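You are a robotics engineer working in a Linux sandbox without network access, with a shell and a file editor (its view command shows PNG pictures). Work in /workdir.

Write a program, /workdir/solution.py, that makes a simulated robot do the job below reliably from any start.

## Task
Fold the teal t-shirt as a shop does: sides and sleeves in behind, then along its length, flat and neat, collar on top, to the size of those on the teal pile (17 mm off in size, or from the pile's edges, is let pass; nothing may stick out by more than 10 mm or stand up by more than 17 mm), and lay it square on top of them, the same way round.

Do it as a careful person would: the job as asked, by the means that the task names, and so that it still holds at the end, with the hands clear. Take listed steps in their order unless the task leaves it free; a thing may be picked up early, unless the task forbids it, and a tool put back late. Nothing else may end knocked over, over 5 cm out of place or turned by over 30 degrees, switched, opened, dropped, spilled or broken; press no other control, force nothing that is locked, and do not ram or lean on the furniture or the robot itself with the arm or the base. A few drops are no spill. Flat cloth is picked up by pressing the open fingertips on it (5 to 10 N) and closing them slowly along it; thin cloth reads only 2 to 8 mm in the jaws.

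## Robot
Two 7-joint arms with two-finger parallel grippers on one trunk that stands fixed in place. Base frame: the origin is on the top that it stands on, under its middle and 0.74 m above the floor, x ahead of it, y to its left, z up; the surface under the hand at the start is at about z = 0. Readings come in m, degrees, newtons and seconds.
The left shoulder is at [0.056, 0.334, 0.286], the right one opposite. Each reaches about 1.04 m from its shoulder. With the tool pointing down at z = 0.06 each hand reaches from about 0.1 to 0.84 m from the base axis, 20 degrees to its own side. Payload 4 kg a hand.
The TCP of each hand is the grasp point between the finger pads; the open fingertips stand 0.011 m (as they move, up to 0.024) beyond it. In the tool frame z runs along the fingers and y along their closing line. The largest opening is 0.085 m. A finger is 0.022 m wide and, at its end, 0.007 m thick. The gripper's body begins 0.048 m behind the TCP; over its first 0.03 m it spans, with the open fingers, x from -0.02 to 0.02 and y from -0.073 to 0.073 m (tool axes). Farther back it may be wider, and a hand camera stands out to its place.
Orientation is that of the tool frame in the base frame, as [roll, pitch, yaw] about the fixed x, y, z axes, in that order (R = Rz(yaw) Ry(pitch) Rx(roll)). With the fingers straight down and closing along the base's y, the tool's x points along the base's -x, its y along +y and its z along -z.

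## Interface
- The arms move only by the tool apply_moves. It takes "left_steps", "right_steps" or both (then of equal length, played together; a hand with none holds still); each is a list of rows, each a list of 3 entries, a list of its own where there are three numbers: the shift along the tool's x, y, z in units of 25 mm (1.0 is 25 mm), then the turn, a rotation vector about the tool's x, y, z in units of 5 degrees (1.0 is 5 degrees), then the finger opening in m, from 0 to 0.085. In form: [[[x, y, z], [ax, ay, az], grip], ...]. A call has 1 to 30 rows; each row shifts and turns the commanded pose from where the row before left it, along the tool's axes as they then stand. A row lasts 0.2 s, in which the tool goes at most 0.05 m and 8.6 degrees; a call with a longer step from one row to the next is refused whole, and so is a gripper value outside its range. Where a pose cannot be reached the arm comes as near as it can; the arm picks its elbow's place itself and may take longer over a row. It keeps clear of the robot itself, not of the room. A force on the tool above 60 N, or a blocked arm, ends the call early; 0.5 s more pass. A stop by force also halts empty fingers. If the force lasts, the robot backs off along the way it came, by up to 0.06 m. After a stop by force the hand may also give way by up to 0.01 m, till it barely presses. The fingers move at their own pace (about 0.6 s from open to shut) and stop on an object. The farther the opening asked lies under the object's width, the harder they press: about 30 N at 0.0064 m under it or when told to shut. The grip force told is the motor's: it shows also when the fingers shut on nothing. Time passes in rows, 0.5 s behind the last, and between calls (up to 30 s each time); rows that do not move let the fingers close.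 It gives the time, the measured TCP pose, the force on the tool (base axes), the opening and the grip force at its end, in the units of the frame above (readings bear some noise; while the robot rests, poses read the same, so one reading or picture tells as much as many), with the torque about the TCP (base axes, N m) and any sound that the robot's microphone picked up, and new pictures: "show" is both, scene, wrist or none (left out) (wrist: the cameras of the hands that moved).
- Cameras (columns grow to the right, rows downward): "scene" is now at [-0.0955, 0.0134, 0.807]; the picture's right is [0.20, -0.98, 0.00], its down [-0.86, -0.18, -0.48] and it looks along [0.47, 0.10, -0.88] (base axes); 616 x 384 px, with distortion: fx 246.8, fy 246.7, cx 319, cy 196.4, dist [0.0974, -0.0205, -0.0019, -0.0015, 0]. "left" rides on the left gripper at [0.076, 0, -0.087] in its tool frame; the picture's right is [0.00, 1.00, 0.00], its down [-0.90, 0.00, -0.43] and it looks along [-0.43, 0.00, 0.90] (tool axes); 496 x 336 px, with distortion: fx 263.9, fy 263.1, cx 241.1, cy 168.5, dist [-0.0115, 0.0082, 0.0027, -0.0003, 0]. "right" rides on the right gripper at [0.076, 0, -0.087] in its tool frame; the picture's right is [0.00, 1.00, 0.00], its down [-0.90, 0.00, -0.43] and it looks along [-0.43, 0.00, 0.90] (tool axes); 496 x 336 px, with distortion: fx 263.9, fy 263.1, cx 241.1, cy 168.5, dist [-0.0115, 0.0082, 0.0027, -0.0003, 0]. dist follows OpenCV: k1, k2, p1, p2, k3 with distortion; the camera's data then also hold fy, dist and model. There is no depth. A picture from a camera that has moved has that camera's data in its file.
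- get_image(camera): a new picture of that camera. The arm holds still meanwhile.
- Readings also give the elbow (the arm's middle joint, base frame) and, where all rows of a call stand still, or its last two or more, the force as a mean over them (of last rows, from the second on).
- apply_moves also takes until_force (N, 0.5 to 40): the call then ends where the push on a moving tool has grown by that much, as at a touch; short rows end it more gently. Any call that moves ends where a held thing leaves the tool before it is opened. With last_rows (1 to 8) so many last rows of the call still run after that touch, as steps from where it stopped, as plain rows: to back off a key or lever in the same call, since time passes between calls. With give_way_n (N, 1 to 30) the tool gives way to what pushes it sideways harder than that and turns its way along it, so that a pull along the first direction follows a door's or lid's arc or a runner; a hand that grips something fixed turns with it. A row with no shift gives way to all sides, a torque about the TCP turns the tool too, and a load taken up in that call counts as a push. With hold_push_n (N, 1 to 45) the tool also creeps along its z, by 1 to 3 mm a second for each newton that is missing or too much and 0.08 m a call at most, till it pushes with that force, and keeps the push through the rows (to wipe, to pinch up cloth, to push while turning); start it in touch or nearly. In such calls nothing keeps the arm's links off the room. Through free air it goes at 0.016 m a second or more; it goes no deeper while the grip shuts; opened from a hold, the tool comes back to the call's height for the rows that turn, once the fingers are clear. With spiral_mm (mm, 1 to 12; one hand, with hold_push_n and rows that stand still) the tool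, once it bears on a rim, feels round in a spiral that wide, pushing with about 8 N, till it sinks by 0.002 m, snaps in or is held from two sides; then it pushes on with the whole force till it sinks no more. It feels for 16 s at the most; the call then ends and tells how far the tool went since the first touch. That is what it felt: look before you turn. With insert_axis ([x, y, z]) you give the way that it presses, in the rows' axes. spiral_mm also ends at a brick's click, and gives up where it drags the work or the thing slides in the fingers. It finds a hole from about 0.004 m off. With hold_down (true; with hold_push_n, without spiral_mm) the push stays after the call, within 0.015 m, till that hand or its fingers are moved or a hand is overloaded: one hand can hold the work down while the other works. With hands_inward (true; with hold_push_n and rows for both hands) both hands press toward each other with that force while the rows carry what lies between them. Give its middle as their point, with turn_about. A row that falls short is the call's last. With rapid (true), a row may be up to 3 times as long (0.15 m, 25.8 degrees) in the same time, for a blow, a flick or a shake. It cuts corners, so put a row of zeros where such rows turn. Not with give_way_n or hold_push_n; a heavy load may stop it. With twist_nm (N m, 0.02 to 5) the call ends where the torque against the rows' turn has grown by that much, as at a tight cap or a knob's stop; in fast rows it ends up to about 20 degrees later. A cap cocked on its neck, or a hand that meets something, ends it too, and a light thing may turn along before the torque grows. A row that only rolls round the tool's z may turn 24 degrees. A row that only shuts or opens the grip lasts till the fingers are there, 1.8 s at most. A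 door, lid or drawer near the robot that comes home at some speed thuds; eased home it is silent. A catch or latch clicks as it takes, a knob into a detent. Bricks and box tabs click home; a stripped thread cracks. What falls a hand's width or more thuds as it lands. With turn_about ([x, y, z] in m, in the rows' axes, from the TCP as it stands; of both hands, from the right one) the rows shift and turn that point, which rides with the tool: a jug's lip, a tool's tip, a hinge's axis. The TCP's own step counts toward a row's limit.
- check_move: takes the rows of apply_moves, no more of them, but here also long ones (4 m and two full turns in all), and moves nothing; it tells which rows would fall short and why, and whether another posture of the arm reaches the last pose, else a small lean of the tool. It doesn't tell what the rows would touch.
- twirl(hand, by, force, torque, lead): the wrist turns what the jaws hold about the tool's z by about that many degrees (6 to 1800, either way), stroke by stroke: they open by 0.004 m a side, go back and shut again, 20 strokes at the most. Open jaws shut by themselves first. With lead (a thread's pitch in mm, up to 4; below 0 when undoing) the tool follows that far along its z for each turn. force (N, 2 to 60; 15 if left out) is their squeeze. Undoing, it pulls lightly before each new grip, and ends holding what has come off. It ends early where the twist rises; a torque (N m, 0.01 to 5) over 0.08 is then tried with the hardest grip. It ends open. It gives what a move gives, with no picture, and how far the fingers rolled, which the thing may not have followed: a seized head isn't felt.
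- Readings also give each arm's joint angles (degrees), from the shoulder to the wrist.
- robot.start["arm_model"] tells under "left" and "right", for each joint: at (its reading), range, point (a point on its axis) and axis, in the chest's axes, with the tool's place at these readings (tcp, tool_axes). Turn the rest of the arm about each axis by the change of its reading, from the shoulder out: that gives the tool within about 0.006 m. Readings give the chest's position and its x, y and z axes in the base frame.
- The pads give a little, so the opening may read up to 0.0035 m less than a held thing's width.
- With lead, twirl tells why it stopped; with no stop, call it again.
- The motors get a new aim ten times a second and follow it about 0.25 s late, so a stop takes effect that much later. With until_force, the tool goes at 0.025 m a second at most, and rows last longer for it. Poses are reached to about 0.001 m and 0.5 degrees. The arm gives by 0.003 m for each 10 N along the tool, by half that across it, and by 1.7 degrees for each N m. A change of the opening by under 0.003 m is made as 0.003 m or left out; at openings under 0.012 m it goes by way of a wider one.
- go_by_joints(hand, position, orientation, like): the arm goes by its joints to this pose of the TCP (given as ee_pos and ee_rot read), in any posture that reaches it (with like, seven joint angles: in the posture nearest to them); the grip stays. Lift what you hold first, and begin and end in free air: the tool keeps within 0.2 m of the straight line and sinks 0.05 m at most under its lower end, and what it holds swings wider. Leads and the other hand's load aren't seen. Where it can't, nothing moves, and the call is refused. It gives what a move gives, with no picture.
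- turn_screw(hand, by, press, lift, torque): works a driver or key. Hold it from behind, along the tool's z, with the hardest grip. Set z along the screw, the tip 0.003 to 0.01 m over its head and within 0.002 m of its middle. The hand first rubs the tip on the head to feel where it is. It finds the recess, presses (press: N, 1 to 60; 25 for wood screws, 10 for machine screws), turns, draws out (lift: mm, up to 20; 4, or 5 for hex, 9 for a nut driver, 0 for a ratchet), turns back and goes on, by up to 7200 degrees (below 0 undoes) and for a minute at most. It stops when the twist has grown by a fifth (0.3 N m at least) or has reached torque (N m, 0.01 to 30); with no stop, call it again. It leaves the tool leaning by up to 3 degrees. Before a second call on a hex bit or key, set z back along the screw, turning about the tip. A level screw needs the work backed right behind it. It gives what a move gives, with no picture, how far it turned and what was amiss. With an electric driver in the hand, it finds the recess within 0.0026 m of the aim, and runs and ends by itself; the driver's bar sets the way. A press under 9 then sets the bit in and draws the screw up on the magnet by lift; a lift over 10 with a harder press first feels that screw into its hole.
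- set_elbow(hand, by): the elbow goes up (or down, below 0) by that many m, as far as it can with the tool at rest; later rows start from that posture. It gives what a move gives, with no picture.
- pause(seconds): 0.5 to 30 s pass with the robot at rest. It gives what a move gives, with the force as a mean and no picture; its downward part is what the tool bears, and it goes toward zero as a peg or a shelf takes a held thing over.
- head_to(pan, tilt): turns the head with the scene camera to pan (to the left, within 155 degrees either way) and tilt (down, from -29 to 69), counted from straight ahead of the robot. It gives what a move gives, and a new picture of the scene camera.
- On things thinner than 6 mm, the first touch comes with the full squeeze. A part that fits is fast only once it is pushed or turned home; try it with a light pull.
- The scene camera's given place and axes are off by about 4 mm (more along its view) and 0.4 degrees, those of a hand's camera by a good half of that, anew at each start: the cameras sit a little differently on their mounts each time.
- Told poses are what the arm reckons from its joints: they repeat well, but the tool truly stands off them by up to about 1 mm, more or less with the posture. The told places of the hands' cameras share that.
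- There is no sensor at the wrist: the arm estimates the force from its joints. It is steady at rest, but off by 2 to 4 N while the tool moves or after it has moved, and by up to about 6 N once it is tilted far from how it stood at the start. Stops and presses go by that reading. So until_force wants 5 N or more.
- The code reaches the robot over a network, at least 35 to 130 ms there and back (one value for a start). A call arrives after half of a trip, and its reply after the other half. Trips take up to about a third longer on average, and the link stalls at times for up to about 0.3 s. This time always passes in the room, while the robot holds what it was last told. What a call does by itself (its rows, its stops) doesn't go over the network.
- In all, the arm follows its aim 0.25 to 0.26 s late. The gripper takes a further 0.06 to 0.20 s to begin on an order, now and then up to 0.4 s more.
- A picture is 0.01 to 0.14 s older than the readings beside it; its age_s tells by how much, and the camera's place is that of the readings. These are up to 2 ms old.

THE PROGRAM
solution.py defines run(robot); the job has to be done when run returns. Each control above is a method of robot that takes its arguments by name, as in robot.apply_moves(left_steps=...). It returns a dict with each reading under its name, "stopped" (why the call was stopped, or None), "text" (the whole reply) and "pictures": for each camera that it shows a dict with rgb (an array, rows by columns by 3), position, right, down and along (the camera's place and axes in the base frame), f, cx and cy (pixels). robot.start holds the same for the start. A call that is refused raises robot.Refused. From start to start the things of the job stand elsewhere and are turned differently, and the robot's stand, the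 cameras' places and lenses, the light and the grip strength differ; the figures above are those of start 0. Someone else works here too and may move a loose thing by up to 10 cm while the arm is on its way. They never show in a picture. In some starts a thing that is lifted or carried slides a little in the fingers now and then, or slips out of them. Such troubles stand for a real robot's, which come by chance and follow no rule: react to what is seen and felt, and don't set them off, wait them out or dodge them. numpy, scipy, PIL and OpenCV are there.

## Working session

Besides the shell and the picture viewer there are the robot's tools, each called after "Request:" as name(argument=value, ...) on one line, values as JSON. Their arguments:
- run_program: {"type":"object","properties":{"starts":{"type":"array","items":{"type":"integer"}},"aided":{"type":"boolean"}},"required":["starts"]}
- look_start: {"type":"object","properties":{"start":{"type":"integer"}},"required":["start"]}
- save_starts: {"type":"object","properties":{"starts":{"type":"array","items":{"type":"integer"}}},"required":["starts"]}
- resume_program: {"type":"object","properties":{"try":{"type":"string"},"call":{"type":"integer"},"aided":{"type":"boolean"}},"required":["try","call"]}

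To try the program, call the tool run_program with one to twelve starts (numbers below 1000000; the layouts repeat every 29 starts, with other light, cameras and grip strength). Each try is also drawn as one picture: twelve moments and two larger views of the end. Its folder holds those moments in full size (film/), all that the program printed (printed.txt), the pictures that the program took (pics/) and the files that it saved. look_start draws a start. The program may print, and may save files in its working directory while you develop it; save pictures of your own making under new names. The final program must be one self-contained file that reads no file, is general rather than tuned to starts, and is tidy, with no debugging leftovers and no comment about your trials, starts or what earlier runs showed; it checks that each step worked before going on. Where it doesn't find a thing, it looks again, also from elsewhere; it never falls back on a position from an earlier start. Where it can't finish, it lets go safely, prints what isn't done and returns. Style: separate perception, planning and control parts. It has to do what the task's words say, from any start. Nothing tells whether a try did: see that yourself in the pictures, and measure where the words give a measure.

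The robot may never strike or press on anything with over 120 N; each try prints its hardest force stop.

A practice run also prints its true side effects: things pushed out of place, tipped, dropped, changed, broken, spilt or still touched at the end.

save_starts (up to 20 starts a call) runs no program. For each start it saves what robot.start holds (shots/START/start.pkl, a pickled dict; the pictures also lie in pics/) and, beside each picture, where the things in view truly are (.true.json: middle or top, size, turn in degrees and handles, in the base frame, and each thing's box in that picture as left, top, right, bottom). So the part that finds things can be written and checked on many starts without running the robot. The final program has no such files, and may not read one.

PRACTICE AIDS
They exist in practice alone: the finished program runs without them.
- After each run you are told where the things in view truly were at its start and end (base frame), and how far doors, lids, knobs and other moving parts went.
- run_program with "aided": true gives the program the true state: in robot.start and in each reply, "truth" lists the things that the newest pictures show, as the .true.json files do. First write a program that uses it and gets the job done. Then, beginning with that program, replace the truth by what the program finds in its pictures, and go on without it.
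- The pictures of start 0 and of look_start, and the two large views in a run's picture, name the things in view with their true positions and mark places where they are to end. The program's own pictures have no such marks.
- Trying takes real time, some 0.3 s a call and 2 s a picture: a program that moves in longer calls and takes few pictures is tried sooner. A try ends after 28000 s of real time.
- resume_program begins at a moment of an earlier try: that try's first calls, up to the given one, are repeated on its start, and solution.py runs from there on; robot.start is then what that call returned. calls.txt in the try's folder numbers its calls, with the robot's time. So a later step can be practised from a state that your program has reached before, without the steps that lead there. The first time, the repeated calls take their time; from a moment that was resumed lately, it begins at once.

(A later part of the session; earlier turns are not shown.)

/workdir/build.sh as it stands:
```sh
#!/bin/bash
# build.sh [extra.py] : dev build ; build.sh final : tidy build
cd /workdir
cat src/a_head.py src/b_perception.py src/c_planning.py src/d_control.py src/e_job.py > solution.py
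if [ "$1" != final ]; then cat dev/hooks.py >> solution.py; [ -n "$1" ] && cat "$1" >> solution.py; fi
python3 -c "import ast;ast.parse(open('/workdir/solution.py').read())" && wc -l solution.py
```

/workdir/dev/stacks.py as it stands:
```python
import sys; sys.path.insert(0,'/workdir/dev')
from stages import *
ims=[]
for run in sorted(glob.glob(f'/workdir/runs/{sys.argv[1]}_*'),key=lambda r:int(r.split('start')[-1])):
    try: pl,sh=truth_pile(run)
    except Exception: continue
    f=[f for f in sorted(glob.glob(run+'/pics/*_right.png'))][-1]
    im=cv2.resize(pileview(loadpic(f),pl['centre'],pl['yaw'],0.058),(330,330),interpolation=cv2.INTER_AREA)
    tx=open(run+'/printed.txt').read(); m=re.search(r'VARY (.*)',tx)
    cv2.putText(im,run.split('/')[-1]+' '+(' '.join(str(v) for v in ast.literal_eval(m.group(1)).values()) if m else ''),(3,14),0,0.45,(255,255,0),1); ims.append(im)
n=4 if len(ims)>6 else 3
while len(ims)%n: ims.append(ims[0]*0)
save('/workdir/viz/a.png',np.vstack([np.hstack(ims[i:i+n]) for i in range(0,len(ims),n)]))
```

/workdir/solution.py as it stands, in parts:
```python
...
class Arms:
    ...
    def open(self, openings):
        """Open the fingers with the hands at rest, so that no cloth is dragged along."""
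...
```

```bash
cd /workdir && cat src/c_planning.py src/d_control.py
```

```text
# --------------------------------------------------------------------------
# Planning
# --------------------------------------------------------------------------

OPEN, SHUT = 0.085, 0.0
FINGER_WIDTH, FINGER_THICKNESS = 0.022, 0.007
CAMERA_MOUNT = np.array([0.076, 0.0, -0.087])
FINGERS_DOWN = np.diag([-1.0, 1.0, -1.0])
SHORTEST_STRETCH, LONGEST_STRETCH = 0.375, 0.955      # shares of the arm's length

PINCH_OPENING = 0.06                      # wide enough to gather every layer
HOVER = 0.10

SIDE_AT_SHOULDER, SIDE_AT_HEM = 0.05, 0.02    # pinches, m from the shirt's ends
SIDE_GATHER = 0.028                       # the pinch moves inward: the body stays put
SIDE_DRAG = 0.008                         # pulls the front taut at the end
SPREAD, SHOULDER_SPREAD = 0.009, 0.012    # the folded sides open this far in the air
SIDE_ALLOWANCE = 0.005                    # cloth taken up by lying over the first side
# (inward, up) for the pinch: the sleeve hangs free, and a finished fold stays down.
FIRST_SWING = [(0.095, 0.095), (0.19, 0.19), (0.16, 0.16)]
SECOND_SWING = [(0.0675, 0.0925), (0.135, 0.185), (0.155, 0.16)]

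MIDDLE_INSET = 0.052                      # pinches, m from the strip's edges
MIDDLE_ALLOWANCE = 0.003                  # cloth taken up by the bend of the fold
HANDS_APART = 45                          # degrees between two hands side by side
LAY_SHORT = 0.034                         # the gathered ridge unrolls this far
LAY_PITCH = 20                            # degrees that the wrists lead the fingertips

PAT_PITCH, PAT_INSET = 0.028, 0.013
TUCK_PITCH, TUCK_SLACK = 0.0235, 0.007
TUCK_DEPTH = 0.009                        # pushed cloth springs back this far

Pose = namedtuple("Pose", "position rotation opening")
Pile = namedtuple("Pile", "frame length width top")
Drape = namedtuple("Drape", "hover touch drift carry lay withdraw put_back")


def fingertip_length(opening):
    """How far the fingertips stand beyond the TCP; they swing forward as they shut."""
    return np.sqrt(0.057 ** 2 - (opening / 2 - 0.0053) ** 2) - 0.0328


def pointing_down(yaw):
    """Fingers down; at yaw 180 they close along y and the camera is on the far side."""
    return turn(UP, yaw) @ FINGERS_DOWN


def fingertips_at(point, rotation, opening):
    """The pose with the fingertips over a point and their lowest corner level with it."""
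    corner = FINGER_WIDTH / 2 * abs(rotation[2, 0])
    return Pose(point - fingertip_length(opening) * rotation[:, 2] + corner * UP,
                rotation, opening)


def raised(pose, by):
    return pose._replace(position=pose.position + by * UP)


def rest_pose(hand, yaw=180.0):
    return Pose(np.array([0.42, SIDE_OF[hand] * 0.33, 0.26]), pointing_down(yaw), OPEN)


class Reach:
    """What an arm can reach, judged by the distance from its shoulder to its wrist."""

    def __init__(self, start, hand):
        model = start["arm_model"][hand]
        joints = np.asarray(model["point"], float)
        self.shoulder = (np.asarray(start["chest position"])
                         + joints[1] @ np.asarray(start["chest axes"]))
        self.hand_length = np.linalg.norm(np.asarray(model["tcp"]) - joints[5])
        self.arm_length = (np.linalg.norm(joints[3] - joints[1])
                           + np.linalg.norm(joints[5] - joints[3]))

    def stretch(self, pose):
        wrist = pose.position - self.hand_length * pose.rotation[:, 2]
        return np.linalg.norm(wrist - self.shoulder) / self.arm_length

    def leaned(self, point, rotation, opening, axis=None):
        """The fingertips at a point, the hand leaned just enough to keep it in reach."""
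        toward = np.cross(-rotation[:, 2], self.shoulder - point)
        axis = toward if axis is None else axis * np.sign(axis @ toward)
        if self.stretch(fingertips_at(point, rotation, opening)) < SHORTEST_STRETCH:
            axis = -axis
        for degrees in range(0, 52, 2):
            pose = fingertips_at(point, turn(axis, degrees) @ rotation, opening)
            if SHORTEST_STRETCH <= self.stretch(pose) <= LONGEST_STRETCH:
                break
        return pose


def look_pose(reach, frame, far_edge, height):
    """The hand camera over a thing, with the thing's far edge near the picture's top."""
    for tilt in range(0, 32, 2):
        rotation = pointing_down(frame.heading + 180) @ turn(np.array([0, 1.0, 0]), tilt)
        camera = frame.point(far_edge - height * np.tan(np.radians(tilt)), 0, height)
        pose = Pose(camera - rotation @ CAMERA_MOUNT, rotation, OPEN)
        if reach.stretch(pose) <= 0.87:
            break
    return pose


def side_fold_line(shape, side, width, second):
    """Where one side is to be folded, as (s, half width) at the shoulder and at the hem."""
    line = []
    for s, spread in ((shape.collar + SIDE_AT_SHOULDER, SPREAD + SHOULDER_SPREAD),
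                      (shape.end - SIDE_AT_HEM, SPREAD)):
        half = (width - spread) / 2
        if second:
            missing = half - shape.half_width(-side, s, 0.015)
            half += SIDE_ALLOWANCE + np.clip(np.nan_to_num(missing), -0.016, 0.016)
        line.append((s, half))
    return line


def plan_side_fold(reach, point, frame, side, second):
    """One hand's part in draping a side of the shirt underneath."""
    outward = side * frame.across
    grip = reach.leaned(point, pointing_down(frame.heading + 180), PINCH_OPENING,
                        axis=frame.across).rotation

    def at(out, up, opening=SHUT):
        return reach.leaned(point + (out - SIDE_GATHER) * outward + up * UP, grip, opening)

    swing = SECOND_SWING if second else FIRST_SWING
    inward, up = swing[-1]
    return Drape(hover=[at(SIDE_GATHER, HOVER, OPEN)],
                 touch=[at(SIDE_GATHER, HOVER / 2, PINCH_OPENING),
                        fingertips_at(point + 0.004 * UP, grip, PINCH_OPENING)],
                 drift=-SIDE_GATHER * outward,
                 carry=[at(-a, b) for a, b in swing[:-1]],
                 lay=[at(-inward, up), at(-inward / 2, up / 2 + 0.006), at(0, 0.012),
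                      at(SIDE_DRAG, 0.012)],
                 withdraw=[at(0.05, 0.018, 0.025), at(0.05, 0.18, 0.025)],
                 put_back=[at(SIDE_GATHER, 0.012)])


def overhang(shape, side, line):
    """How far the cloth reaches beyond the line that a side was to be folded on."""
    places = np.linspace(shape.collar + 0.04, shape.end - 0.02, 12)
    beyond = [shape.half_width(side, s) - np.interp(s, *np.transpose(line)) for s in places]
    return np.nanmax(beyond + [0.0])


def side_by_side(frame, side, lean, pitch=0.0):
    """Fingers that close along the shirt, the wrist leaned out to its own side."""
    return (turn(frame.across, pitch) @ turn(frame.along, -side * lean)
            @ pointing_down(frame.heading + 90))


def share_leans(reaches, shape, pile):
    """The arm far from the pile leans as much as it can; this helps it reach over there."""
    point = shape.frame.point(shape.collar + pile.length, 0.035, 0.02)
    for lean in range(HANDS_APART, 0, -3):
        pose = fingertips_at(point, side_by_side(shape.frame, 1, lean), SHUT)
        if reaches["left"].stretch(pose) >= SHORTEST_STRETCH:
            break
    return {"left": lean, "right": HANDS_APART - lean}


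def plan_length_fold(reach, shape, pile, side, lean):
    """One hand's part in lifting the strip by its middle and draping it onto the pile."""
    fold = shape.collar + pile.length + MIDDLE_ALLOWANCE
    left, right = (shape.half_width(k, fold, 0.03) for k in (1, -1))
    offset = side * ((left + right) / 2 - MIDDLE_INSET)
    point = shape.frame.point(fold, (left - right) / 2 + offset)
    hang = max(shape.end - fold, fold - shape.collar)
    run = hang - 0.015

    def on_table(up, opening=SHUT, ahead=0.0):
        return fingertips_at(point + up * UP + ahead * shape.frame.along,
                             side_by_side(shape.frame, side, lean), opening)

    def on_pile(back, up, opening=SHUT, pitch=LAY_PITCH, aside=0.0):
        place = pile.frame.point(pile.length / 2 - LAY_SHORT - back, offset + aside,
                                 pile.top + up)
        return reach.leaned(place, side_by_side(pile.frame, side, lean, pitch), opening)

    return Drape(hover=[on_table(HOVER, OPEN)],
                 touch=[on_table(HOVER / 2, PINCH_OPENING), on_table(0.004, PINCH_OPENING)],
                 drift=np.zeros(3),
                 carry=[on_table(hang + 0.04), on_pile(run, hang + 0.02, pitch=0, aside=0.07)],
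                 lay=[on_pile(run, hang + 0.01), on_pile(run, run - 0.005),
                      on_pile(run / 2 + 0.012, run / 2 + 0.008), on_pile(0.025, 0.02),
                      on_pile(0, 0.02)],
                 withdraw=[on_pile(-0.03, 0.04, 0.03), on_pile(-0.03, 0.16, 0.03, pitch=0)],
                 put_back=[on_table(0.02, ahead=PINCH_OPENING / 2)])


def plan_patting(reach, stack, pile):
    """Poses on the folded edges and the chest, left and right in turn so the pulls cancel."""
    sides = [(s, side * (stack.half_width(side, s, 0.012) - PAT_INSET))
             for s in np.arange(stack.collar + 0.06, stack.end - 0.02, PAT_PITCH)
             for side in (1, -1)]
    middle = stack.frame.coordinates(stack.middle().origin)[1]
    end = [(stack.end - PAT_INSET, middle + side * t)
           for t in (0.06, 0.036, 0.012) for side in (1, -1)]
    chest = [(s, middle + t) for s in (0.02, -0.01, -0.04) for t in (0.045, 0.01)]
    points = [stack.frame.point(s, t) for s, t in sides + end + chest if np.isfinite(t)]
    limits = np.array([pile.length, pile.width]) / 2 - 0.012
    on_pile = np.clip(np.transpose(pile.frame.coordinates(points)), -limits, limits)
    upright = pointing_down(pile.frame.heading + 180)
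    return [reach.leaned(pile.frame.point(s, t, pile.top), upright, SHUT) for s, t in on_pile]


def plan_tucks(reach, stack, pile):
    """Ways for the shut fingers to push in what reaches beyond the pile's sides."""
    s, t = pile.frame.coordinates(stack.patch.outline)
    upright = pointing_down(pile.frame.heading + 180)
    ways = []
    for side in (1, -1):
        for place in np.arange(pile.length / 2 - 0.022, -pile.length / 2 + 0.01, -TUCK_PITCH):
            edge = np.max(side * t[np.abs(s - place) < TUCK_PITCH / 2], initial=0.0)
            if edge > pile.width / 2 + TUCK_SLACK:
                start, end = edge + 0.02, pile.width / 2 + FINGER_THICKNESS - TUCK_DEPTH
                ways.append([reach.leaned(pile.frame.point(place, side * out, pile.top + up),
                                          upright, SHUT)
                             for out, up in ((start, 0.06), (start, 0.003), (end, 0.003),
                                             (start, 0.003), (start, 0.06))])
    return ways


def stack_faults(stack, shirt, pile):
    """What is wrong with the shirt on the pile, in words.

    The pile shows around a shirt that is too short, so the collar is placed by the print.
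    """
    s, t = pile.frame.coordinates(stack.patch.outline)
    collar = pile.frame.coordinates(stack.frame.point(shirt.collar, 0))[0]
    edges = np.array([[-collar, s.max()], [-t.min(), t.max()]])
    errors = edges - np.array([[pile.length], [pile.width]]) / 2
    faults = []
    if np.abs(errors.sum(axis=1)).max() > TOLERANCE:
        faults.append("the shirt measures {:.0f} x {:.0f} mm".format(*1000 * edges.sum(axis=1)))
    if np.abs(errors).max() > TOLERANCE:
        faults.append(f"an edge lies {1000 * np.abs(errors).max():.0f} mm off the pile's")
    return faults


# --------------------------------------------------------------------------
# Control
# --------------------------------------------------------------------------

ROWS_PER_CALL = 30
HELD_GAP = 0.0012                         # m between the jaws with cloth in them
ELBOW_OUT = [-45, 35, -80, 95, 35, 80, -40]


def rows_between(start, poses):
    """Rows for apply_moves: each one a step in the axes of the pose before it."""
    rows = []
    for before, pose in zip([start] + poses, poses):
        shift = before.rotation.T @ (pose.position - before.position)
        twist = Rotation.from_matrix(before.rotation.T @ pose.rotation).as_rotvec(degrees=True)
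        rows.append([(shift / 0.025).tolist(), (twist / 5).tolist(), float(pose.opening)])
    return rows


def subdivide(starts, ways, step, degrees=8.0):
    """Cut the hands' ways into rows, so that they pass their waypoints together."""
    paths = {hand: [] for hand in ways}
    here = dict(starts)
    for waypoints in zip(*ways.values()):
        goals = dict(zip(ways, waypoints))
        twists = {hand: Rotation.from_matrix(here[hand].rotation.T @ goal.rotation).as_rotvec()
                  for hand, goal in goals.items()}
        count = int(np.ceil(max(
            max(np.linalg.norm(goal.position - here[hand].position) / step,
                np.degrees(np.linalg.norm(twists[hand])) / degrees, 1e-3)
            for hand, goal in goals.items())))
        for hand, goal in goals.items():
            start = here[hand]
            paths[hand] += [
                Pose(start.position + share * (goal.position - start.position),
                     start.rotation @ Rotation.from_rotvec(share * twists[hand]).as_matrix(),
                     goal.opening)
                for share in np.arange(1, count + 1) / count]
        here = goals
    return paths


class Arms:
    """Moves the two hands and checks that they went where they were told."""

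    def __init__(self, robot):
        self.robot = robot
        self.reading = robot.start
        self.opening = dict.fromkeys(HANDS, OPEN)
        self.reach = {hand: Reach(robot.start, hand) for hand in HANDS}

    def pose(self, hand):
        rotation = Rotation.from_euler("xyz", self.reading[hand + "_ee_rot"], degrees=True)
        return Pose(np.array(self.reading[hand + "_ee_pos"], float), rotation.as_matrix(),
                    self.opening[hand])

    def holds(self, hand):
        return self.opening[hand] == SHUT and self.reading[hand + "_finger_gap"] > HELD_GAP

    def touched_height(self, hand):
        """Height of the soft thing that the fingertips press on, as it stands unloaded."""
        pose = self.pose(hand)
        dent = 0.001 + 0.0004 * max(self.reading[hand + "_ft_force"][2], 0.0)
        return pose.position[2] + fingertip_length(pose.opening) * pose.rotation[2, 2] + dent

    def follow(self, ways, step=0.04, carrying=False):
        """Take the hands through their waypoints; ways maps a hand to a list of poses."""
        starts = {hand: self.pose(hand) for hand in ways}
        paths = subdivide(starts, ways, step)
        rows = {hand: rows_between(starts[hand], path) for hand, path in paths.items()}
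        total = len(next(iter(rows.values())))
        for first in range(0, total, ROWS_PER_CALL):
            last = min(first + ROWS_PER_CALL, total)
            self.reading = self.robot.apply_moves(
                **{hand + "_steps": rows[hand][first:last] for hand in rows})
            for hand, path in paths.items():
                self.opening[hand] = path[last - 1].opening
            if carrying and not all(self.holds(hand) for hand in ways):
                raise Setback("the cloth slipped out of the fingers")
            if self.reading["stopped"]:
                raise Failure(f"a move was stopped: {self.reading['stopped']}")
            for hand, path in paths.items():
                if np.linalg.norm(self.pose(hand).position - path[last - 1].position) > 0.02:
                    raise Failure(f"the {hand} hand could not reach its place")

    def pinch(self, drifts, push):
        """Press the open fingertips on the cloth and close them slowly along it.

        Each hand moves by its drift meanwhile, and draws back as its fingers grow longer.
        """
        steps = {}
        for hand, drift in drifts.items():
            opening = self.opening[hand]
            gaps = np.array([opening] * 4 + [*np.arange(opening - 0.005, 0.011, -0.005)]
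                            + [SHUT] * 3)
            shifts = np.outer(-np.diff(gaps) / opening, self.pose(hand).rotation.T @ drift)
            shifts[:, 2] += 2.5e-5 - np.diff(fingertip_length(gaps))
            steps[hand + "_steps"] = [[(shift / 0.025).tolist(), [0.0] * 3, float(gap)]
                                      for shift, gap in zip(shifts, gaps[1:])]
            self.opening[hand] = SHUT
        self.reading = self.robot.apply_moves(hold_push_n=push, **steps)
        return all(self.holds(hand) for hand in drifts)

    def press(self, hand, depth, force):
        """Lower a hand slowly, by depth at the most; tells whether it met that force."""
        pose = self.pose(hand)
        count = int(np.ceil(depth / 0.005))
        way = [raised(pose, -depth * (k + 1) / count) for k in range(count)]
        self.reading = self.robot.apply_moves(until_force=force,
                                              **{hand + "_steps": rows_between(pose, way)})
        return bool(self.reading["stopped"])

    def open(self, openings):
        """Open the fingers with the hands at rest, so that no cloth is dragged along."""
        self.opening.update(openings)
        for _ in range(3):
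            self.reading = self.robot.apply_moves(
                **{hand + "_steps": [[[0.0] * 3, [0.0] * 3, gap]]
                   for hand, gap in openings.items()})
            if all(self.reading[hand + "_finger_gap"] > gap - 0.006
                   for hand, gap in openings.items()):
                return
        raise Failure("the fingers did not open")

    def open_and_raise(self, hands):
        """Let go where the hands are and take them straight up, clear of the cloth."""
        self.open({hand: max(self.opening[hand], 0.03) for hand in hands})
        poses = {hand: self.pose(hand) for hand in hands}
        self.follow({hand: [raised(pose, max(0.0, 0.2 - pose.position[2]))]
                     for hand, pose in poses.items()})

    def swing_to(self, hand, pose, like=ELBOW_OUT):
        """Go to a pose in free air by the joints, with the elbow out to the side."""
        angles = Rotation.from_matrix(pose.rotation).as_euler("xyz", degrees=True)
        self.reading = self.robot.go_by_joints(
            hand=hand, position=pose.position.tolist(), orientation=angles.tolist(), like=like)
```

```bash
cd /workdir && cat src/e_job.py
```

```text
# --------------------------------------------------------------------------
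# The job
# --------------------------------------------------------------------------

ATTEMPTS, TUCK_ROUNDS = 4, 2
HEAD_TURNS = [(0, 60), (-35, 55), (35, 55), (0, 40)]      # pan, tilt
CLOTH_HEIGHT = 0.004
PILE_HEIGHT_GUESS = 0.035
EDGE_BELOW_TOP = 0.011                    # m from a folded shirt's top to its outline
ROUNDED_EDGES = 0.008                     # m of a folded shirt's size that the outline misses
PINCH_PUSH, PAT_PUSH, TOUCH_PUSH = 8.0, 10.0, 6.0
MOVED_AREA = 0.0016                       # m^2 of changed picture that mean a move
MOVED_DISTANCE, MOVED_ANGLE = 0.014, 5.0
SLID_DISTANCE = 0.02                      # m that the print of the folded strip may seem off
OVERHANG_LIMIT = 0.018


class Job:
    """The steps of the job. The right hand's camera measures both the shirt and the
    pile, so that its own error drops out when the one is laid on the other."""

    def __init__(self, robot):
        self.robot = robot
        self.arms = Arms(robot)
        self.cameras = Cameras(robot)
        self.shirt = self.shirt_view = None
        self.pile = self.pile_view = None
        self.plans = {}
        self.seen_unmoved = False

    # Looking

    def survey(self, folded, first_look=False):
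        """Rough place of the pile or the shirt; the head turns till it sees it."""
        for pan_tilt in [None] * first_look + HEAD_TURNS:
            patch = pick_patch(self.cameras.from_head(pan_tilt).patches(), folded)
            if patch is not None:
                return Frame(patch.centre, 0.0)
        raise Failure(f"the teal {'pile' if folded else 'shirt'} is nowhere in sight")

    def observe(self, frame, folded, level):
        """The view and the shape of the pile or the shirt, expected about a frame's origin."""
        far_edge = 0.13 if folded else 0.235
        for attempt in range(ATTEMPTS):
            pose = look_pose(self.arms.reach["right"], frame, far_edge, 0.42 + 0.03 * attempt)
            self.arms.follow({"right": [pose]})
            view = self.cameras.from_hand("right", level)
            patch = pick_patch(view.patches(), folded, near=frame.origin)
            try:
                if patch is None:
                    raise Failure("the cloth is not where it was")
                if folded and len(patch.hidden):
                    raise Failure("a part of the pile is out of sight")
                return view, Shape(patch)
            except Failure as failure:
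                reason = failure
            if patch is None or attempt == 1:
                self.rest("right")
                frame = self.survey(folded)
            else:
                frame = Frame(patch.centre, frame.heading)
        raise reason

    def look_at_shirt(self, frame=None):
        self.shirt_view, self.shirt = self.observe(frame or self.shirt.middle(), False,
                                                   CLOTH_HEIGHT)

    def look_at_pile(self, frame, top):
        self.pile_view, shape = self.observe(frame, True, top - EDGE_BELOW_TOP)
        width = shape.width((shape.collar + shape.end) / 2, shape.length / 3)
        self.pile = Pile(shape.middle(), shape.length + ROUNDED_EDGES, width + ROUNDED_EDGES, top)

    def look_at_stack(self):
        return self.observe(self.pile.frame, True, self.pile.top + 0.012)[1]

    def measure_pile(self, frame):
        """The pile's height by touch, and its place and size by sight."""
        self.look_at_pile(frame, PILE_HEIGHT_GUESS)
        for _ in range(ATTEMPTS):
            frame = self.pile.frame
            above = self.arms.reach["right"].leaned(frame.point(0, 0, 0.14),
                                                    pointing_down(frame.heading + 180), SHUT)
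            self.arms.follow({"right": [above]})
            touched = self.arms.press("right", 0.13, TOUCH_PUSH)
            top = self.arms.touched_height("right")
            self.arms.follow({"right": [above]})
            self.look_at_pile(frame, top if touched else PILE_HEIGHT_GUESS)
            if touched and np.linalg.norm(self.pile.frame.origin - frame.origin) < 0.03:
                return
        raise Failure("the pile's top could not be felt")

    def hand_views(self, level):
        return [self.cameras.from_hand(hand, level) for hand in HANDS]

    def check_shirt_unmoved(self, by_print):
        """From just above the cloth: does it still lie as it was seen?

        A strip that slid along its length shows the same edges; only its print tells.
        """
        views = self.hand_views(CLOTH_HEIGHT)
        for hand, view in zip(HANDS, views):
            if view.contradiction(self.shirt_view, self.arms.pose(hand).position) > MOVED_AREA:
                raise Setback("the shirt has been moved")
        if by_print:
            old = self.shirt.frame
            new = find_print(views, self.shirt_view, old)
            if new is None or np.linalg.norm(new.origin - old.origin) > SLID_DISTANCE:
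                raise Setback("the shirt has been moved")

    def follow_pile(self):
        """With the shirt in the hands: find the pile again, in case it has been moved."""
        old = self.pile.frame
        new = find_print(self.hand_views(self.pile.top - EDGE_BELOW_TOP), self.pile_view, old)
        if new is None:
            raise Failure("the pile is no longer in sight")
        if (np.linalg.norm(new.origin - old.origin) > MOVED_DISTANCE
                or abs(new.heading - old.heading) > MOVED_ANGLE):
            self.pile = self.pile._replace(frame=new)

    # Handling

    def stage(self, name):
        return {hand: getattr(plan, name) for hand, plan in self.plans.items()}

    def rest(self, *hands):
        for hand in hands:
            self.arms.follow({hand: [rest_pose(hand)]})

    def lift(self, print_in_sight=False):
        self.arms.follow(self.stage("hover"))
        if not self.seen_unmoved:
            self.check_shirt_unmoved(print_in_sight)
        self.arms.follow(self.stage("touch"))
        if not self.arms.pinch(self.stage("drift"), PINCH_PUSH):
            raise Setback("the fingers did not catch the cloth")
        self.arms.follow(self.stage("carry"), step=0.03, carrying=True)

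    def lay(self):
        self.arms.follow(self.stage("lay"), step=0.022, carrying=True)
        ways = self.stage("withdraw")
        self.arms.open({hand: way[0].opening for hand, way in ways.items()})
        self.arms.follow(ways, step=0.022)

    def let_go(self):
        """Put held cloth back on the table, open the hands and take them away."""
        if any(self.arms.holds(hand) for hand in self.plans):
            with suppress(Failure, self.robot.Refused):
                self.arms.follow(self.stage("put_back"), step=0.022)
        hands = list(self.plans or HANDS)
        self.plans = {}
        with suppress(Failure, self.robot.Refused):
            self.arms.open_and_raise(hands)
            self.rest(*hands)

    # Steps

    def get_ready(self):
        for hand in HANDS:
            try:
                self.arms.swing_to(hand, rest_pose(hand))
            except self.robot.Refused:
                self.rest(hand)
        self.measure_pile(self.survey(folded=True, first_look=True))
        self.look_at_shirt(self.survey(folded=False, first_look=True))

    def fold_side(self, side, second):
        at_shoulder, at_hem = HAND_ON[-side], HAND_ON[side]
        frame = self.shirt.frame
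        line = side_fold_line(self.shirt, side, self.pile.width, second)
        self.plans = {hand: plan_side_fold(self.arms.reach[hand], frame.point(s, side * half),
                                           frame, side, second)
                      for hand, (s, half) in zip((at_shoulder, at_hem), line)}
        self.rest("right")
        self.arms.follow({at_hem: self.plans[at_hem].hover})
        self.lift()
        self.lay()
        self.rest(at_shoulder, at_hem)
        self.look_at_shirt()
        if overhang(self.shirt, side, line) > OVERHANG_LIMIT:
            raise Setback("cloth still reaches beyond the fold")

    def fold_onto_pile(self):
        self.look_at_pile(self.pile.frame, self.pile.top)
        self.rest("right")
        leans = share_leans(self.arms.reach, self.shirt, self.pile)

        def plan():
            return {hand: plan_length_fold(self.arms.reach[hand], self.shirt, self.pile,
                                           SIDE_OF[hand], leans[hand]) for hand in HANDS}

        self.plans = plan()
        self.lift(print_in_sight=True)
        self.follow_pile()
        self.plans = plan()
        self.lay()
        self.plans = {}
        self.arms.follow({"left": [rest_pose("left", 90)]})

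    def pat_down(self):
        """Flatten the folds with light presses of the shut fingertips."""
        back_up = []
        for pose in plan_patting(self.arms.reach["right"], self.look_at_stack(), self.pile):
            self.arms.follow({"right": back_up + [raised(pose, 0.055), raised(pose, 0.024)]})
            self.arms.press("right", 0.025, PAT_PUSH)
            back_up = [raised(pose, 0.055)]
        self.arms.follow({"right": [raised(back_up[0], HOVER)]})

    def square_up(self):
        """Push in what reaches beyond the pile's sides, then measure the result."""
        stack = self.look_at_stack()
        for _ in range(TUCK_ROUNDS):
            ways = plan_tucks(self.arms.reach["right"], stack, self.pile)
            if not ways:
                break
            for way in ways:
                self.arms.follow({"right": way[:1]})
                self.arms.follow({"right": way[1:]}, step=0.015)
            stack = self.look_at_stack()
        faults = stack_faults(stack, self.shirt, self.pile)
        if faults:
            raise Failure("; ".join(faults))

    def persist(self, step):
        """Do a step; after a setback let go, look at the shirt and do it again."""
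        self.seen_unmoved = False
        for _ in range(ATTEMPTS - 1):
            try:
                return step()
            except Setback:
                self.let_go()
                before = self.shirt.frame.origin
                self.look_at_shirt()
                self.seen_unmoved = np.linalg.norm(self.shirt.frame.origin - before) < 0.005
        return step()


def run(robot):
    job = Job(robot)
    steps = [("find the pile and the shirt", job.get_ready),
             ("fold the left side in", lambda: job.fold_side(1, second=False)),
             ("fold the right side in", lambda: job.fold_side(-1, second=True)),
             ("fold the shirt onto the pile", job.fold_onto_pile),
             ("flatten it", job.pat_down),
             ("square it with the pile", job.square_up)]
    for index, (_, step) in enumerate(steps):
        try:
            job.persist(step)
        except (Failure, robot.Refused) as failure:
            job.let_go()
            print(f"Not done ({failure}):", ", ".join(name for name, _ in steps[index:]))
            return
    print("The shirt lies folded on the pile.")
```

```bash
cd /workdir && cp -r src src_v4 && python3 dev/stacks.py 041; python3 dev/prof.py 041 | head -80; ls; cat dev/hooks.py | head -80
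```

```text
041_start107 none
041_start203   L 102 104 104 101  97  93  87 R  96  99  98  95  92  90  89 far 114 121 117 near 113 116 yaw -0.9 off   2 top 75 
041_start206   L  93  96  97  92  89  86  86 R  92  99 101 100  98  94  93 far 124 130 128 near  99  96 yaw -1.4 off  -3 top 72 
041_start212   L  85  87  89  89  88  86  85 R  94  98 101  99  99  96  96 far 114 122 120 near 112 105 yaw -0.2 off  -5 top 74 
041_start222   L  96  98  98  94  90  90  89 R  98  98  97  95  91  87  85 far 110 113 110 near 120 117 yaw  0.8 off   0 top 73 
041_start240   L  89  93  89  92  93  93  90 R  98 102 101 100  96  93  93 far 117 122 121 near 107 103 yaw  1.5 off  -3 top 74 
041_start258   L  97  97  98  95  90  85  84 R  91  92  91  88  87  85  84 far 111 118 112 near 112 109 yaw -1.2 off   2 top 77 
041_start267   L  87  92  92  92  91  89  87 R  92 102 102  99  99  97  96 far 123 128 127 near 101 101 yaw -0.3 off  -4 top 73 
mean [93, 95, 95, 94, 91, 89, 87, 94, 98, 99, 97, 95, 92, 91, 116, 122, 119, 109, 107, 0, -2]
sd   [5.5, 4.9, 5.1, 3.6, 3.0, 3.1, 2.2, 2.9, 3.0, 3.4, 4.0, 4.4, 4.2, 4.5, 5.1, 5.3, 6.2, 6.9, 7.2, 1.0, 2.8]
build.sh
dev
pics
runs
shots
solution.py
src
src_v1
src_v2
src_v3
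src_v4
start0
viz


# ======== DEV HOOKS ========
import time as _time, traceback as _tb, pickle as _pk
_T0=_time.time()
_LOG=open('log.txt','w')
def L(*a):
    print(*a,file=_LOG,flush=True)
def P(*a):
    print(*a); L(*a)
def _wrap_robot(robot):
    class W:
        n=0
        def __getattr__(s,k):
            v=getattr(robot,k)
            if k in('apply_moves','go_by_joints','set_elbow','pause','check_move','get_image','head_to'):
                def f(**kw):
                    r=v(**kw); W.n+=1
                    caller=[x.name for x in _tb.extract_stack()[:-1] if 'solution' in x.filename and x.name not in('run','do','f','g','_run','<lambda>')]
                    if 'left_ee_pos' in r:
                        L(f"#{W.n} [{_time.time()-_T0:.0f}] t={r['t']:.1f} {k} {'/'.join(caller)} stop={r['stopped']}")
                        for h in HANDS:
                            if h+'_steps' in kw or kw.get('hand')==h:
                                L(f"     {h[0]} p={r[h+'_ee_pos']} F={r[h+'_ft_force']} gap={r[h+'_finger_gap']} j={[round(x) for x in r[h+'_joint angles']]}")
                    else: L(f"#{W.n} {k} {'/'.join(caller)} {r['text'][:300] if k=='check_move' else ''}")
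                    for t in r.get('truth') or []:
                        if isinstance(t,dict) and t.get('name')=='teal t-shirt' and r.get('pictures'): _STATE['truth']=t; L('     TRUE',t)
                    if k!='check_move':
                        ex=[l for l in r['text'].split('\n') if l.strip() and not l.startswith(('left_','right_','chest','head','t:','truth','left joints','right joints'))]
                        if ex and k!='get_image': L('     TEXT',[e[:200] for e in ex])
                    return r
                return f
            return v
    return W()
def _desc(sh):
    ss=[sh.collar+x for x in(0.04,0.1,0.16,0.22,0.3,0.37,0.43) if sh.collar+x<sh.end]
    return 'disc %s hd %.1f col %.0f len %.0f L %s R %s'%((sh.frame.origin[:2]*1000).round().astype(int).tolist(),sh.frame.heading,sh.collar*1000,sh.length*1000,*[' '.join('%.0f'%(1000*sh.half_width(k,s,0.012)) for s in ss) for k in(1,-1)])
def _after(cls,name,fn):
    o=getattr(cls,name)
    def g(self,*a,**k):
        r=o(self,*a,**k); fn(self,r); return r
    setattr(cls,name,g)
_STATE={}
def _pile(j,r):
    p=j.pile; _STATE['pile']=(p.frame.origin,p.frame.heading,p.length,p.width,p.top); _pk.dump(_STATE,open('state.pkl','wb'))
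    L('PILE',p.frame.origin.round(4),'%.1f %.3f x %.3f top %.3f'%(p.frame.heading,p.length,p.width,p.top))
def _stack(j,sh):
    s,t=j.pile.frame.coordinates(sh.patch.outline); d=j.pile.frame.coordinates(sh.frame.origin)
    P('STACK s %.0f..%.0f t %.0f..%.0f disc %.0f %.0f dh %.1f | %s'%(s.min()*1e3,s.max()*1e3,t.min()*1e3,t.max()*1e3,d[0]*1e3,d[1]*1e3,sh.frame.heading-j.pile.frame.heading,_desc(sh)))
    t=_STATE.get('truth')
    if t:
        s_,t_=j.pile.frame.coordinates(t['corners']); P('  top %.0f corners'%(t['top_z']*1e3),[(int(a*1e3),int(b*1e3)) for a,b in zip(s_,t_)])
_after(Job,'look_at_pile',_pile)
_after(Job,'look_at_shirt',lambda j,r:L('SHIRT',_desc(j.shirt),'top',_STATE.get('truth',{}).get('top_z'),'corners',[int(x*1e3) for x in j.shirt.frame.coordinates(_STATE['truth']['own_corners'])[1]] if 'truth' in _STATE else ''))
_after(TopView,'contradiction',lambda v,r:L('NOTE contra %.1f'%(r*1e4)))
_after(Job,'look_at_stack',_stack)
_run=run
def run(robot):
    if '_VARY' in globals():
        o=_VARY(int(abs(robot.start['left_ee_pos'][0])*1e4)); globals().update(o); P('VARY',o)
    try: _run(_wrap_robot(robot))
    except Exception: P(_tb.format_exc()[-900:])
def _hook_apex():
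    o=Job.lay
    def g(j,plans):
        if j.arms.pose('right').position[2]>0.26:
            for c in('scene','left','right'): j.arms.picture(c)
        o(j,plans)
    Job.lay=g
```

View /workdir/viz/a.png

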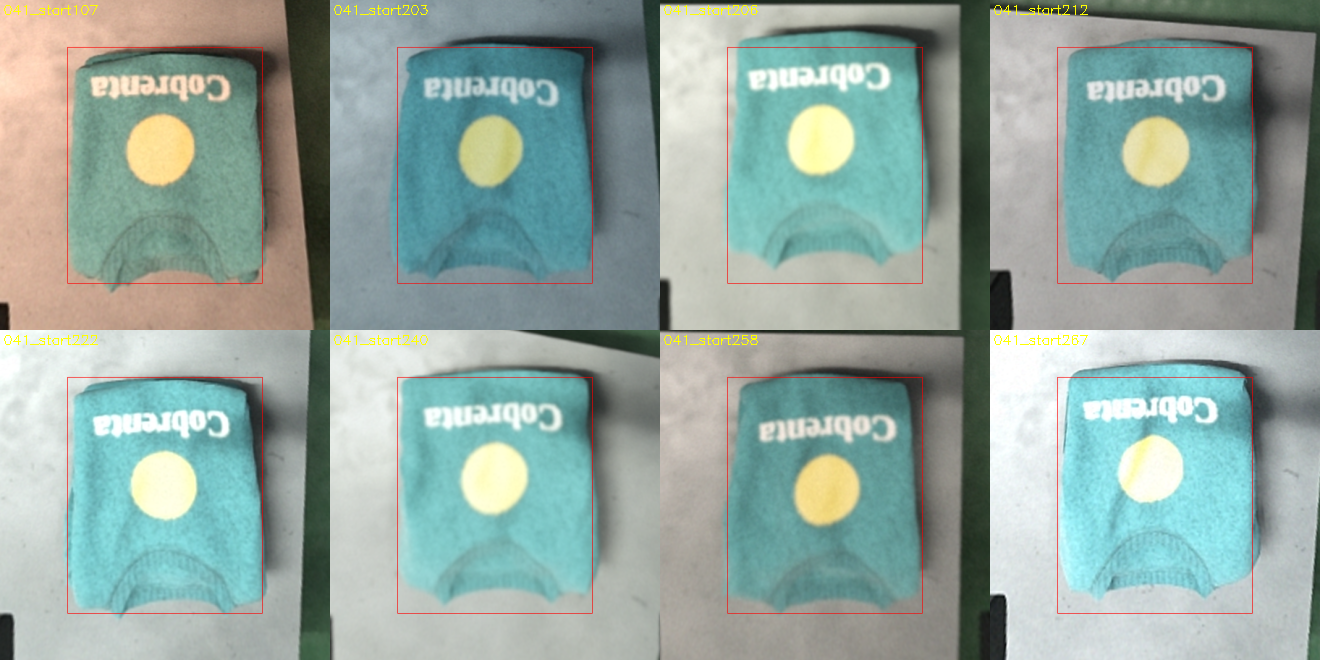

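```bash
cd /workdir && python3 dev/prof.py 036 | tail -16; ls runs | tail -30; cat dev/prof.py; cat dev/tru.py; grep -h "STACK" runs/041_*/printed.txt | cut -c1-80
```

```text
036_start87    L 102 103 101  96  91  86  85 R  92  92  91  89  88  88  87 far 110 112 110 near 114 116 yaw -2.3 off   3 top 70 
036_start89    L  94  96  95  90  88  85  83 R  96 100  99  96  92  90  88 far 111 116 112 near 107 109 yaw -0.6 off  -2 top 73 
036_start91    L  93  97  97  95  93  91  90 R  97 102 101  99  93  90  90 far 109 114 110 near 117 113 yaw  1.0 off  -1 top 72 
036_start93    L  97  99  98  97  96  95  90 R  94 100 100  94  95  90  88 far 108 111 109 near 115 117 yaw  0.4 off   1 top 74 
036_start100   L  94  95  95  93  88  83  80 R  98  99  99  98  96  94  94 far 112 117 115 near 107 111 yaw -1.7 off  -4 top 71 
036_start102   L  99  99  99  95  89  85  83 R 100 101 102 100  98 100 100 far 120 119 115 near 107 111 yaw -2.9 off  -4 top 72 
036_start103   L  91  95  94  93  91  87  83 R 101 103 103 104 101  99  97 far 112 114 112 near 116 110 yaw -0.8 off  -5 top 69 
036_start104   L  82  85  86  85  83  80  80 R  97 100 100  99  97  96  96 far 111 117 115 near 111 109 yaw -0.1 off  -7 top 71 
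036_start105   L  90  91  91  88  87  85  82 R  98 101 101 100  97  96  96 far 114 120 118 near 111 109 yaw -0.6 off  -5 top 71 
036_start106   L  95  98  99  98  97  96  92 R  89  96 102 100  97  89  84 far 114 116 113 near 103 109 yaw  0.8 off   1 top 72 
036_start107 none
036_start108   L  97 101 100  96  93  92  89 R 100 102 101  99  94  89  91 far 113 120 116 near 113 114 yaw  0.4 off  -0 top 72 
mean [94, 96, 96, 93, 91, 88, 85, 97, 100, 100, 98, 95, 93, 92, 112, 116, 113, 111, 112, -1, -2]
sd   [5.1, 4.7, 4.4, 3.9, 3.9, 4.8, 4.2, 3.4, 2.9, 3.2, 3.7, 3.3, 4.1, 4.8, 3.1, 2.7, 2.8, 4.3, 3.0, 1.2, 3.0]
035_start114
035_start115
035_start87
035_start88
035_start89
035_start91
035_start92
035_start93
035_start96
035_start99
036_start100
036_start102
036_start103
036_start104
036_start105
036_start106
036_start107
036_start108
036_start87
036_start89
036_start91
036_start93
041_start107
041_start203
041_start206
041_start212
041_start222
041_start240
041_start258
041_start267
import sys; sys.path.insert(0,'/workdir/dev')
from stages import truth_pile, loadpic
import glob,re,os
exec(''.join(open('/workdir/src/'+f).read() for f in('a_head.py','b_perception.py')))
rows=[]
for rn in sys.argv[1:]:
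  for run in sorted(glob.glob(f'/workdir/runs/{rn}_*'),key=lambda r:int(r.split('start')[-1])):
    pl,sh=truth_pile(run); F=Frame(pl['centre'],pl['yaw']-90)
    f=sorted(glob.glob(run+'/pics/*_right.png'))[-1]
    p=loadpic(f); pa=pick_patch(TopView(p,0.056).patches(),True,near=F.origin)
    if pa is None or len(pa.hidden): print(os.path.basename(run),'none'); continue
    s,t=F.coordinates(pa.outline); ss=[-0.085,-0.06,-0.03,0,0.03,0.06,0.085]
    Lp=np.array([t[(abs(s-x)<0.008)].max() for x in ss])*1e3; Rp=np.array([-t[(abs(s-x)<0.008)].min() for x in ss])*1e3
    far=[s[abs(t-x)<0.008].max()*1e3 for x in(0.06,0,-0.06)]; near=[-s[abs(t-x)<0.012].min()*1e3 for x in(0.055,-0.055)]
    mid=(Lp-Rp)/2; k=np.polyfit(ss,mid/1e3,1)
    tx=open(run+'/printed.txt').read(); m=re.search(r'VARY (.*)',tx); tp=re.findall(r'top (\d+) corners',tx)
    rows.append([*Lp,*Rp,*far,*near,np.degrees(k[0]),k[1]*1e3])
    print('%-14s'%os.path.basename(run),'L',' '.join('%3.0f'%x for x in Lp),'R',' '.join('%3.0f'%x for x in Rp),'far',' '.join('%3.0f'%x for x in far),'near',' '.join('%3.0f'%x for x in near),'yaw %4.1f off %3.0f'%(np.degrees(k[0]),k[1]*1e3),'top',tp[-1] if tp else '-',m.group(1) if m else '')
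r=np.array(rows); print('mean',r.mean(0).round(0).astype(int).tolist()); print('sd  ',r.std(0).round(1).tolist())
import sys; sys.path.insert(0,'/workdir/dev')
from stages import truth_pile
import glob,re,os,ast
exec(open('/workdir/src/a_head.py').read())
for rn in sys.argv[1:]:
  A=[]
  for run in sorted(glob.glob(f'/workdir/runs/{rn}_*'),key=lambda r:int(r.split('start')[-1])):
    lg=open(run+'/log.txt').read()
    if lg.count('\nSTACK')<2: continue
    t=ast.literal_eval(re.findall(r'TRUE (.*)',lg)[-1]); pl,sh=truth_pile(run); F=Frame(pl['centre'],pl['yaw']-90)
    c=np.array(F.coordinates(t['corners'])).T*1e3; n=np.array(F.coordinates(t['neck']))*1e3; m=np.array(F.coordinates(t['centre']))*1e3
    h=np.array(F.coordinates(t['own_corners'][:2]))[0]*1e3; v=re.search(r'VARY (.*)',lg)
    A.append([*c.ravel(),*n,*m,*h,t['top_z']*1e3])
    print(rn,run.split('start')[-1],'corners',' '.join('(%4.0f %4.0f)'%tuple(x) for x in c),'neck %4.0f %3.0f mid %2.0f %2.0f hem %4.0f %4.0f top %.0f'%(*n,*m,*h,t['top_z']*1e3),v.group(1) if v else '')
  print('mean',np.mean(A,0).round().astype(int).tolist()); print('sd',np.std(A,0).round().astype(int).tolist())
STACK s -128..113 t -96..96 disc 11 3 dh -0.0 | disc [503, -411] hd -4.9 col -13
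STACK s -122..113 t -98..99 disc 17 6 dh 0.2 | disc [510, -409] hd -4.7 col -137
STACK s -119..113 t -97..112 disc 5 0 dh -3.9 | disc [533, -328] hd -8.2 col -11
STACK s -115..120 t -98..115 disc 12 5 dh -4.2 | disc [541, -324] hd -8.4 col -1
STACK s -116..119 t -98..107 disc 11 4 dh -2.6 | disc [540, -325] hd -6.8 col -1
STACK s -116..120 t -98..103 disc 12 4 dh -1.9 | disc [540, -324] hd -6.1 col -1
STACK s -110..115 t -103..101 disc 6 8 dh 0.3 | disc [524, -407] hd 0.5 col -115
STACK s -108..124 t -104..102 disc 15 7 dh 0.5 | disc [534, -407] hd 0.7 col -12
STACK s -109..124 t -99..102 disc 15 8 dh -0.8 | disc [534, -407] hd -0.6 col -1
STACK s -117..109 t -109..90 disc 3 -2 dh 2.4 | disc [578, -493] hd 6.6 col -118
STACK s -119..117 t -108..92 disc 7 1 dh 2.2 | disc [582, -489] hd 6.4 col -124 
STACK s -119..118 t -98..93 disc 7 2 dh -0.4 | disc [582, -489] hd 3.7 col -126 
STACK s -121..112 t -104..99 disc 2 -1 dh 1.2 | disc [366, -402] hd 3.7 col -122
STACK s -121..112 t -103..100 disc 7 2 dh 1.7 | disc [371, -399] hd 4.2 col -126
STACK s -121..112 t -96..100 disc 7 2 dh 0.2 | disc [371, -399] hd 2.7 col -127 
STACK s -114..111 t -102..101 disc 3 2 dh 0.2 | disc [507, -238] hd 11.6 col -11
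STACK s -113..117 t -100..106 disc 9 6 dh -0.8 | disc [513, -234] hd 10.5 col -1
STACK s -112..119 t -106..95 disc 11 2 dh 2.8 | disc [515, -237] hd 14.1 col -12
STACK s -111..119 t -100..95 disc 11 2 dh 1.9 | disc [515, -236] hd 13.2 col -12
STACK s -116..112 t -94..99 disc -2 -3 dh -2.6 | disc [505, -401] hd -0.8 col -1
STACK s -118..116 t -95..102 disc 0 -3 dh -2.9 | disc [507, -402] hd -1.1 col -1
STACK s -117..116 t -95..98 disc 0 -4 dh -2.5 | disc [507, -402] hd -0.7 col -11
STACK s -111..110 t -105..102 disc 9 11 dh -0.1 | disc [399, -366] hd 3.7 col -1
STACK s -107..121 t -107..105 disc 16 8 dh 0.4 | disc [406, -368] hd 4.3 col -12
STACK s -109..121 t -99..95 disc 16 8 dh 0.5 | disc [407, -368] hd 4.4 col -125 
```

```bash
cd /workdir && sed -i 's/^LAY_SHORT = 0.034 /LAY_SHORT = 0.037 /' src/c_planning.py && ./build.sh final && python3 - <<'E'
import ast,collections,re
src=open('solution.py').read()
tree=ast.parse(src)
defs=set()
for n in ast.walk(tree):
    if isinstance(n,(ast.FunctionDef,ast.ClassDef)): defs.add(n.name)
    if isinstance(n,ast.Name) and isinstance(n.ctx,ast.Store): defs.add(n.id)
    if isinstance(n,ast.Attribute) and isinstance(n.ctx,ast.Store): defs.add(n.attr)
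    if isinstance(n,ast.arg): defs.add(n.arg)
uses=collections.Counter()
for n in ast.walk(tree):
    if isinstance(n,ast.Name) and isinstance(n.ctx,ast.Load): uses[n.id]+=1
    if isinstance(n,ast.Attribute) and isinstance(n.ctx,ast.Load): uses[n.attr]+=1
print('unused',[d for d in defs if not uses[d]])
print('long',[(i+1,len(l)) for i,l in enumerate(src.split('\n')) if len(l)>100])
print(re.findall(r'.*(?:open\(|truth|debug|print\().*',src))
E
```

```text
968 solution.py
unused ['__init__', '_']
long []
['def find_print(views, earlier, frame):', '    def open(self, openings):', '        self.open({hand: max(self.opening[hand], 0.03) for hand in hands})', '            new = find_print(views, self.shirt_view, old)', '        new = find_print(self.hand_views(self.pile.top - EDGE_BELOW_TOP), self.pile_view, old)', '        self.arms.open({hand: way[0].opening for hand, way in ways.items()})', '            print(f"Not done ({failure}):", ", ".join(name for name, _ in steps[index:]))', '    print("The shirt lies folded on the pile.")']
```

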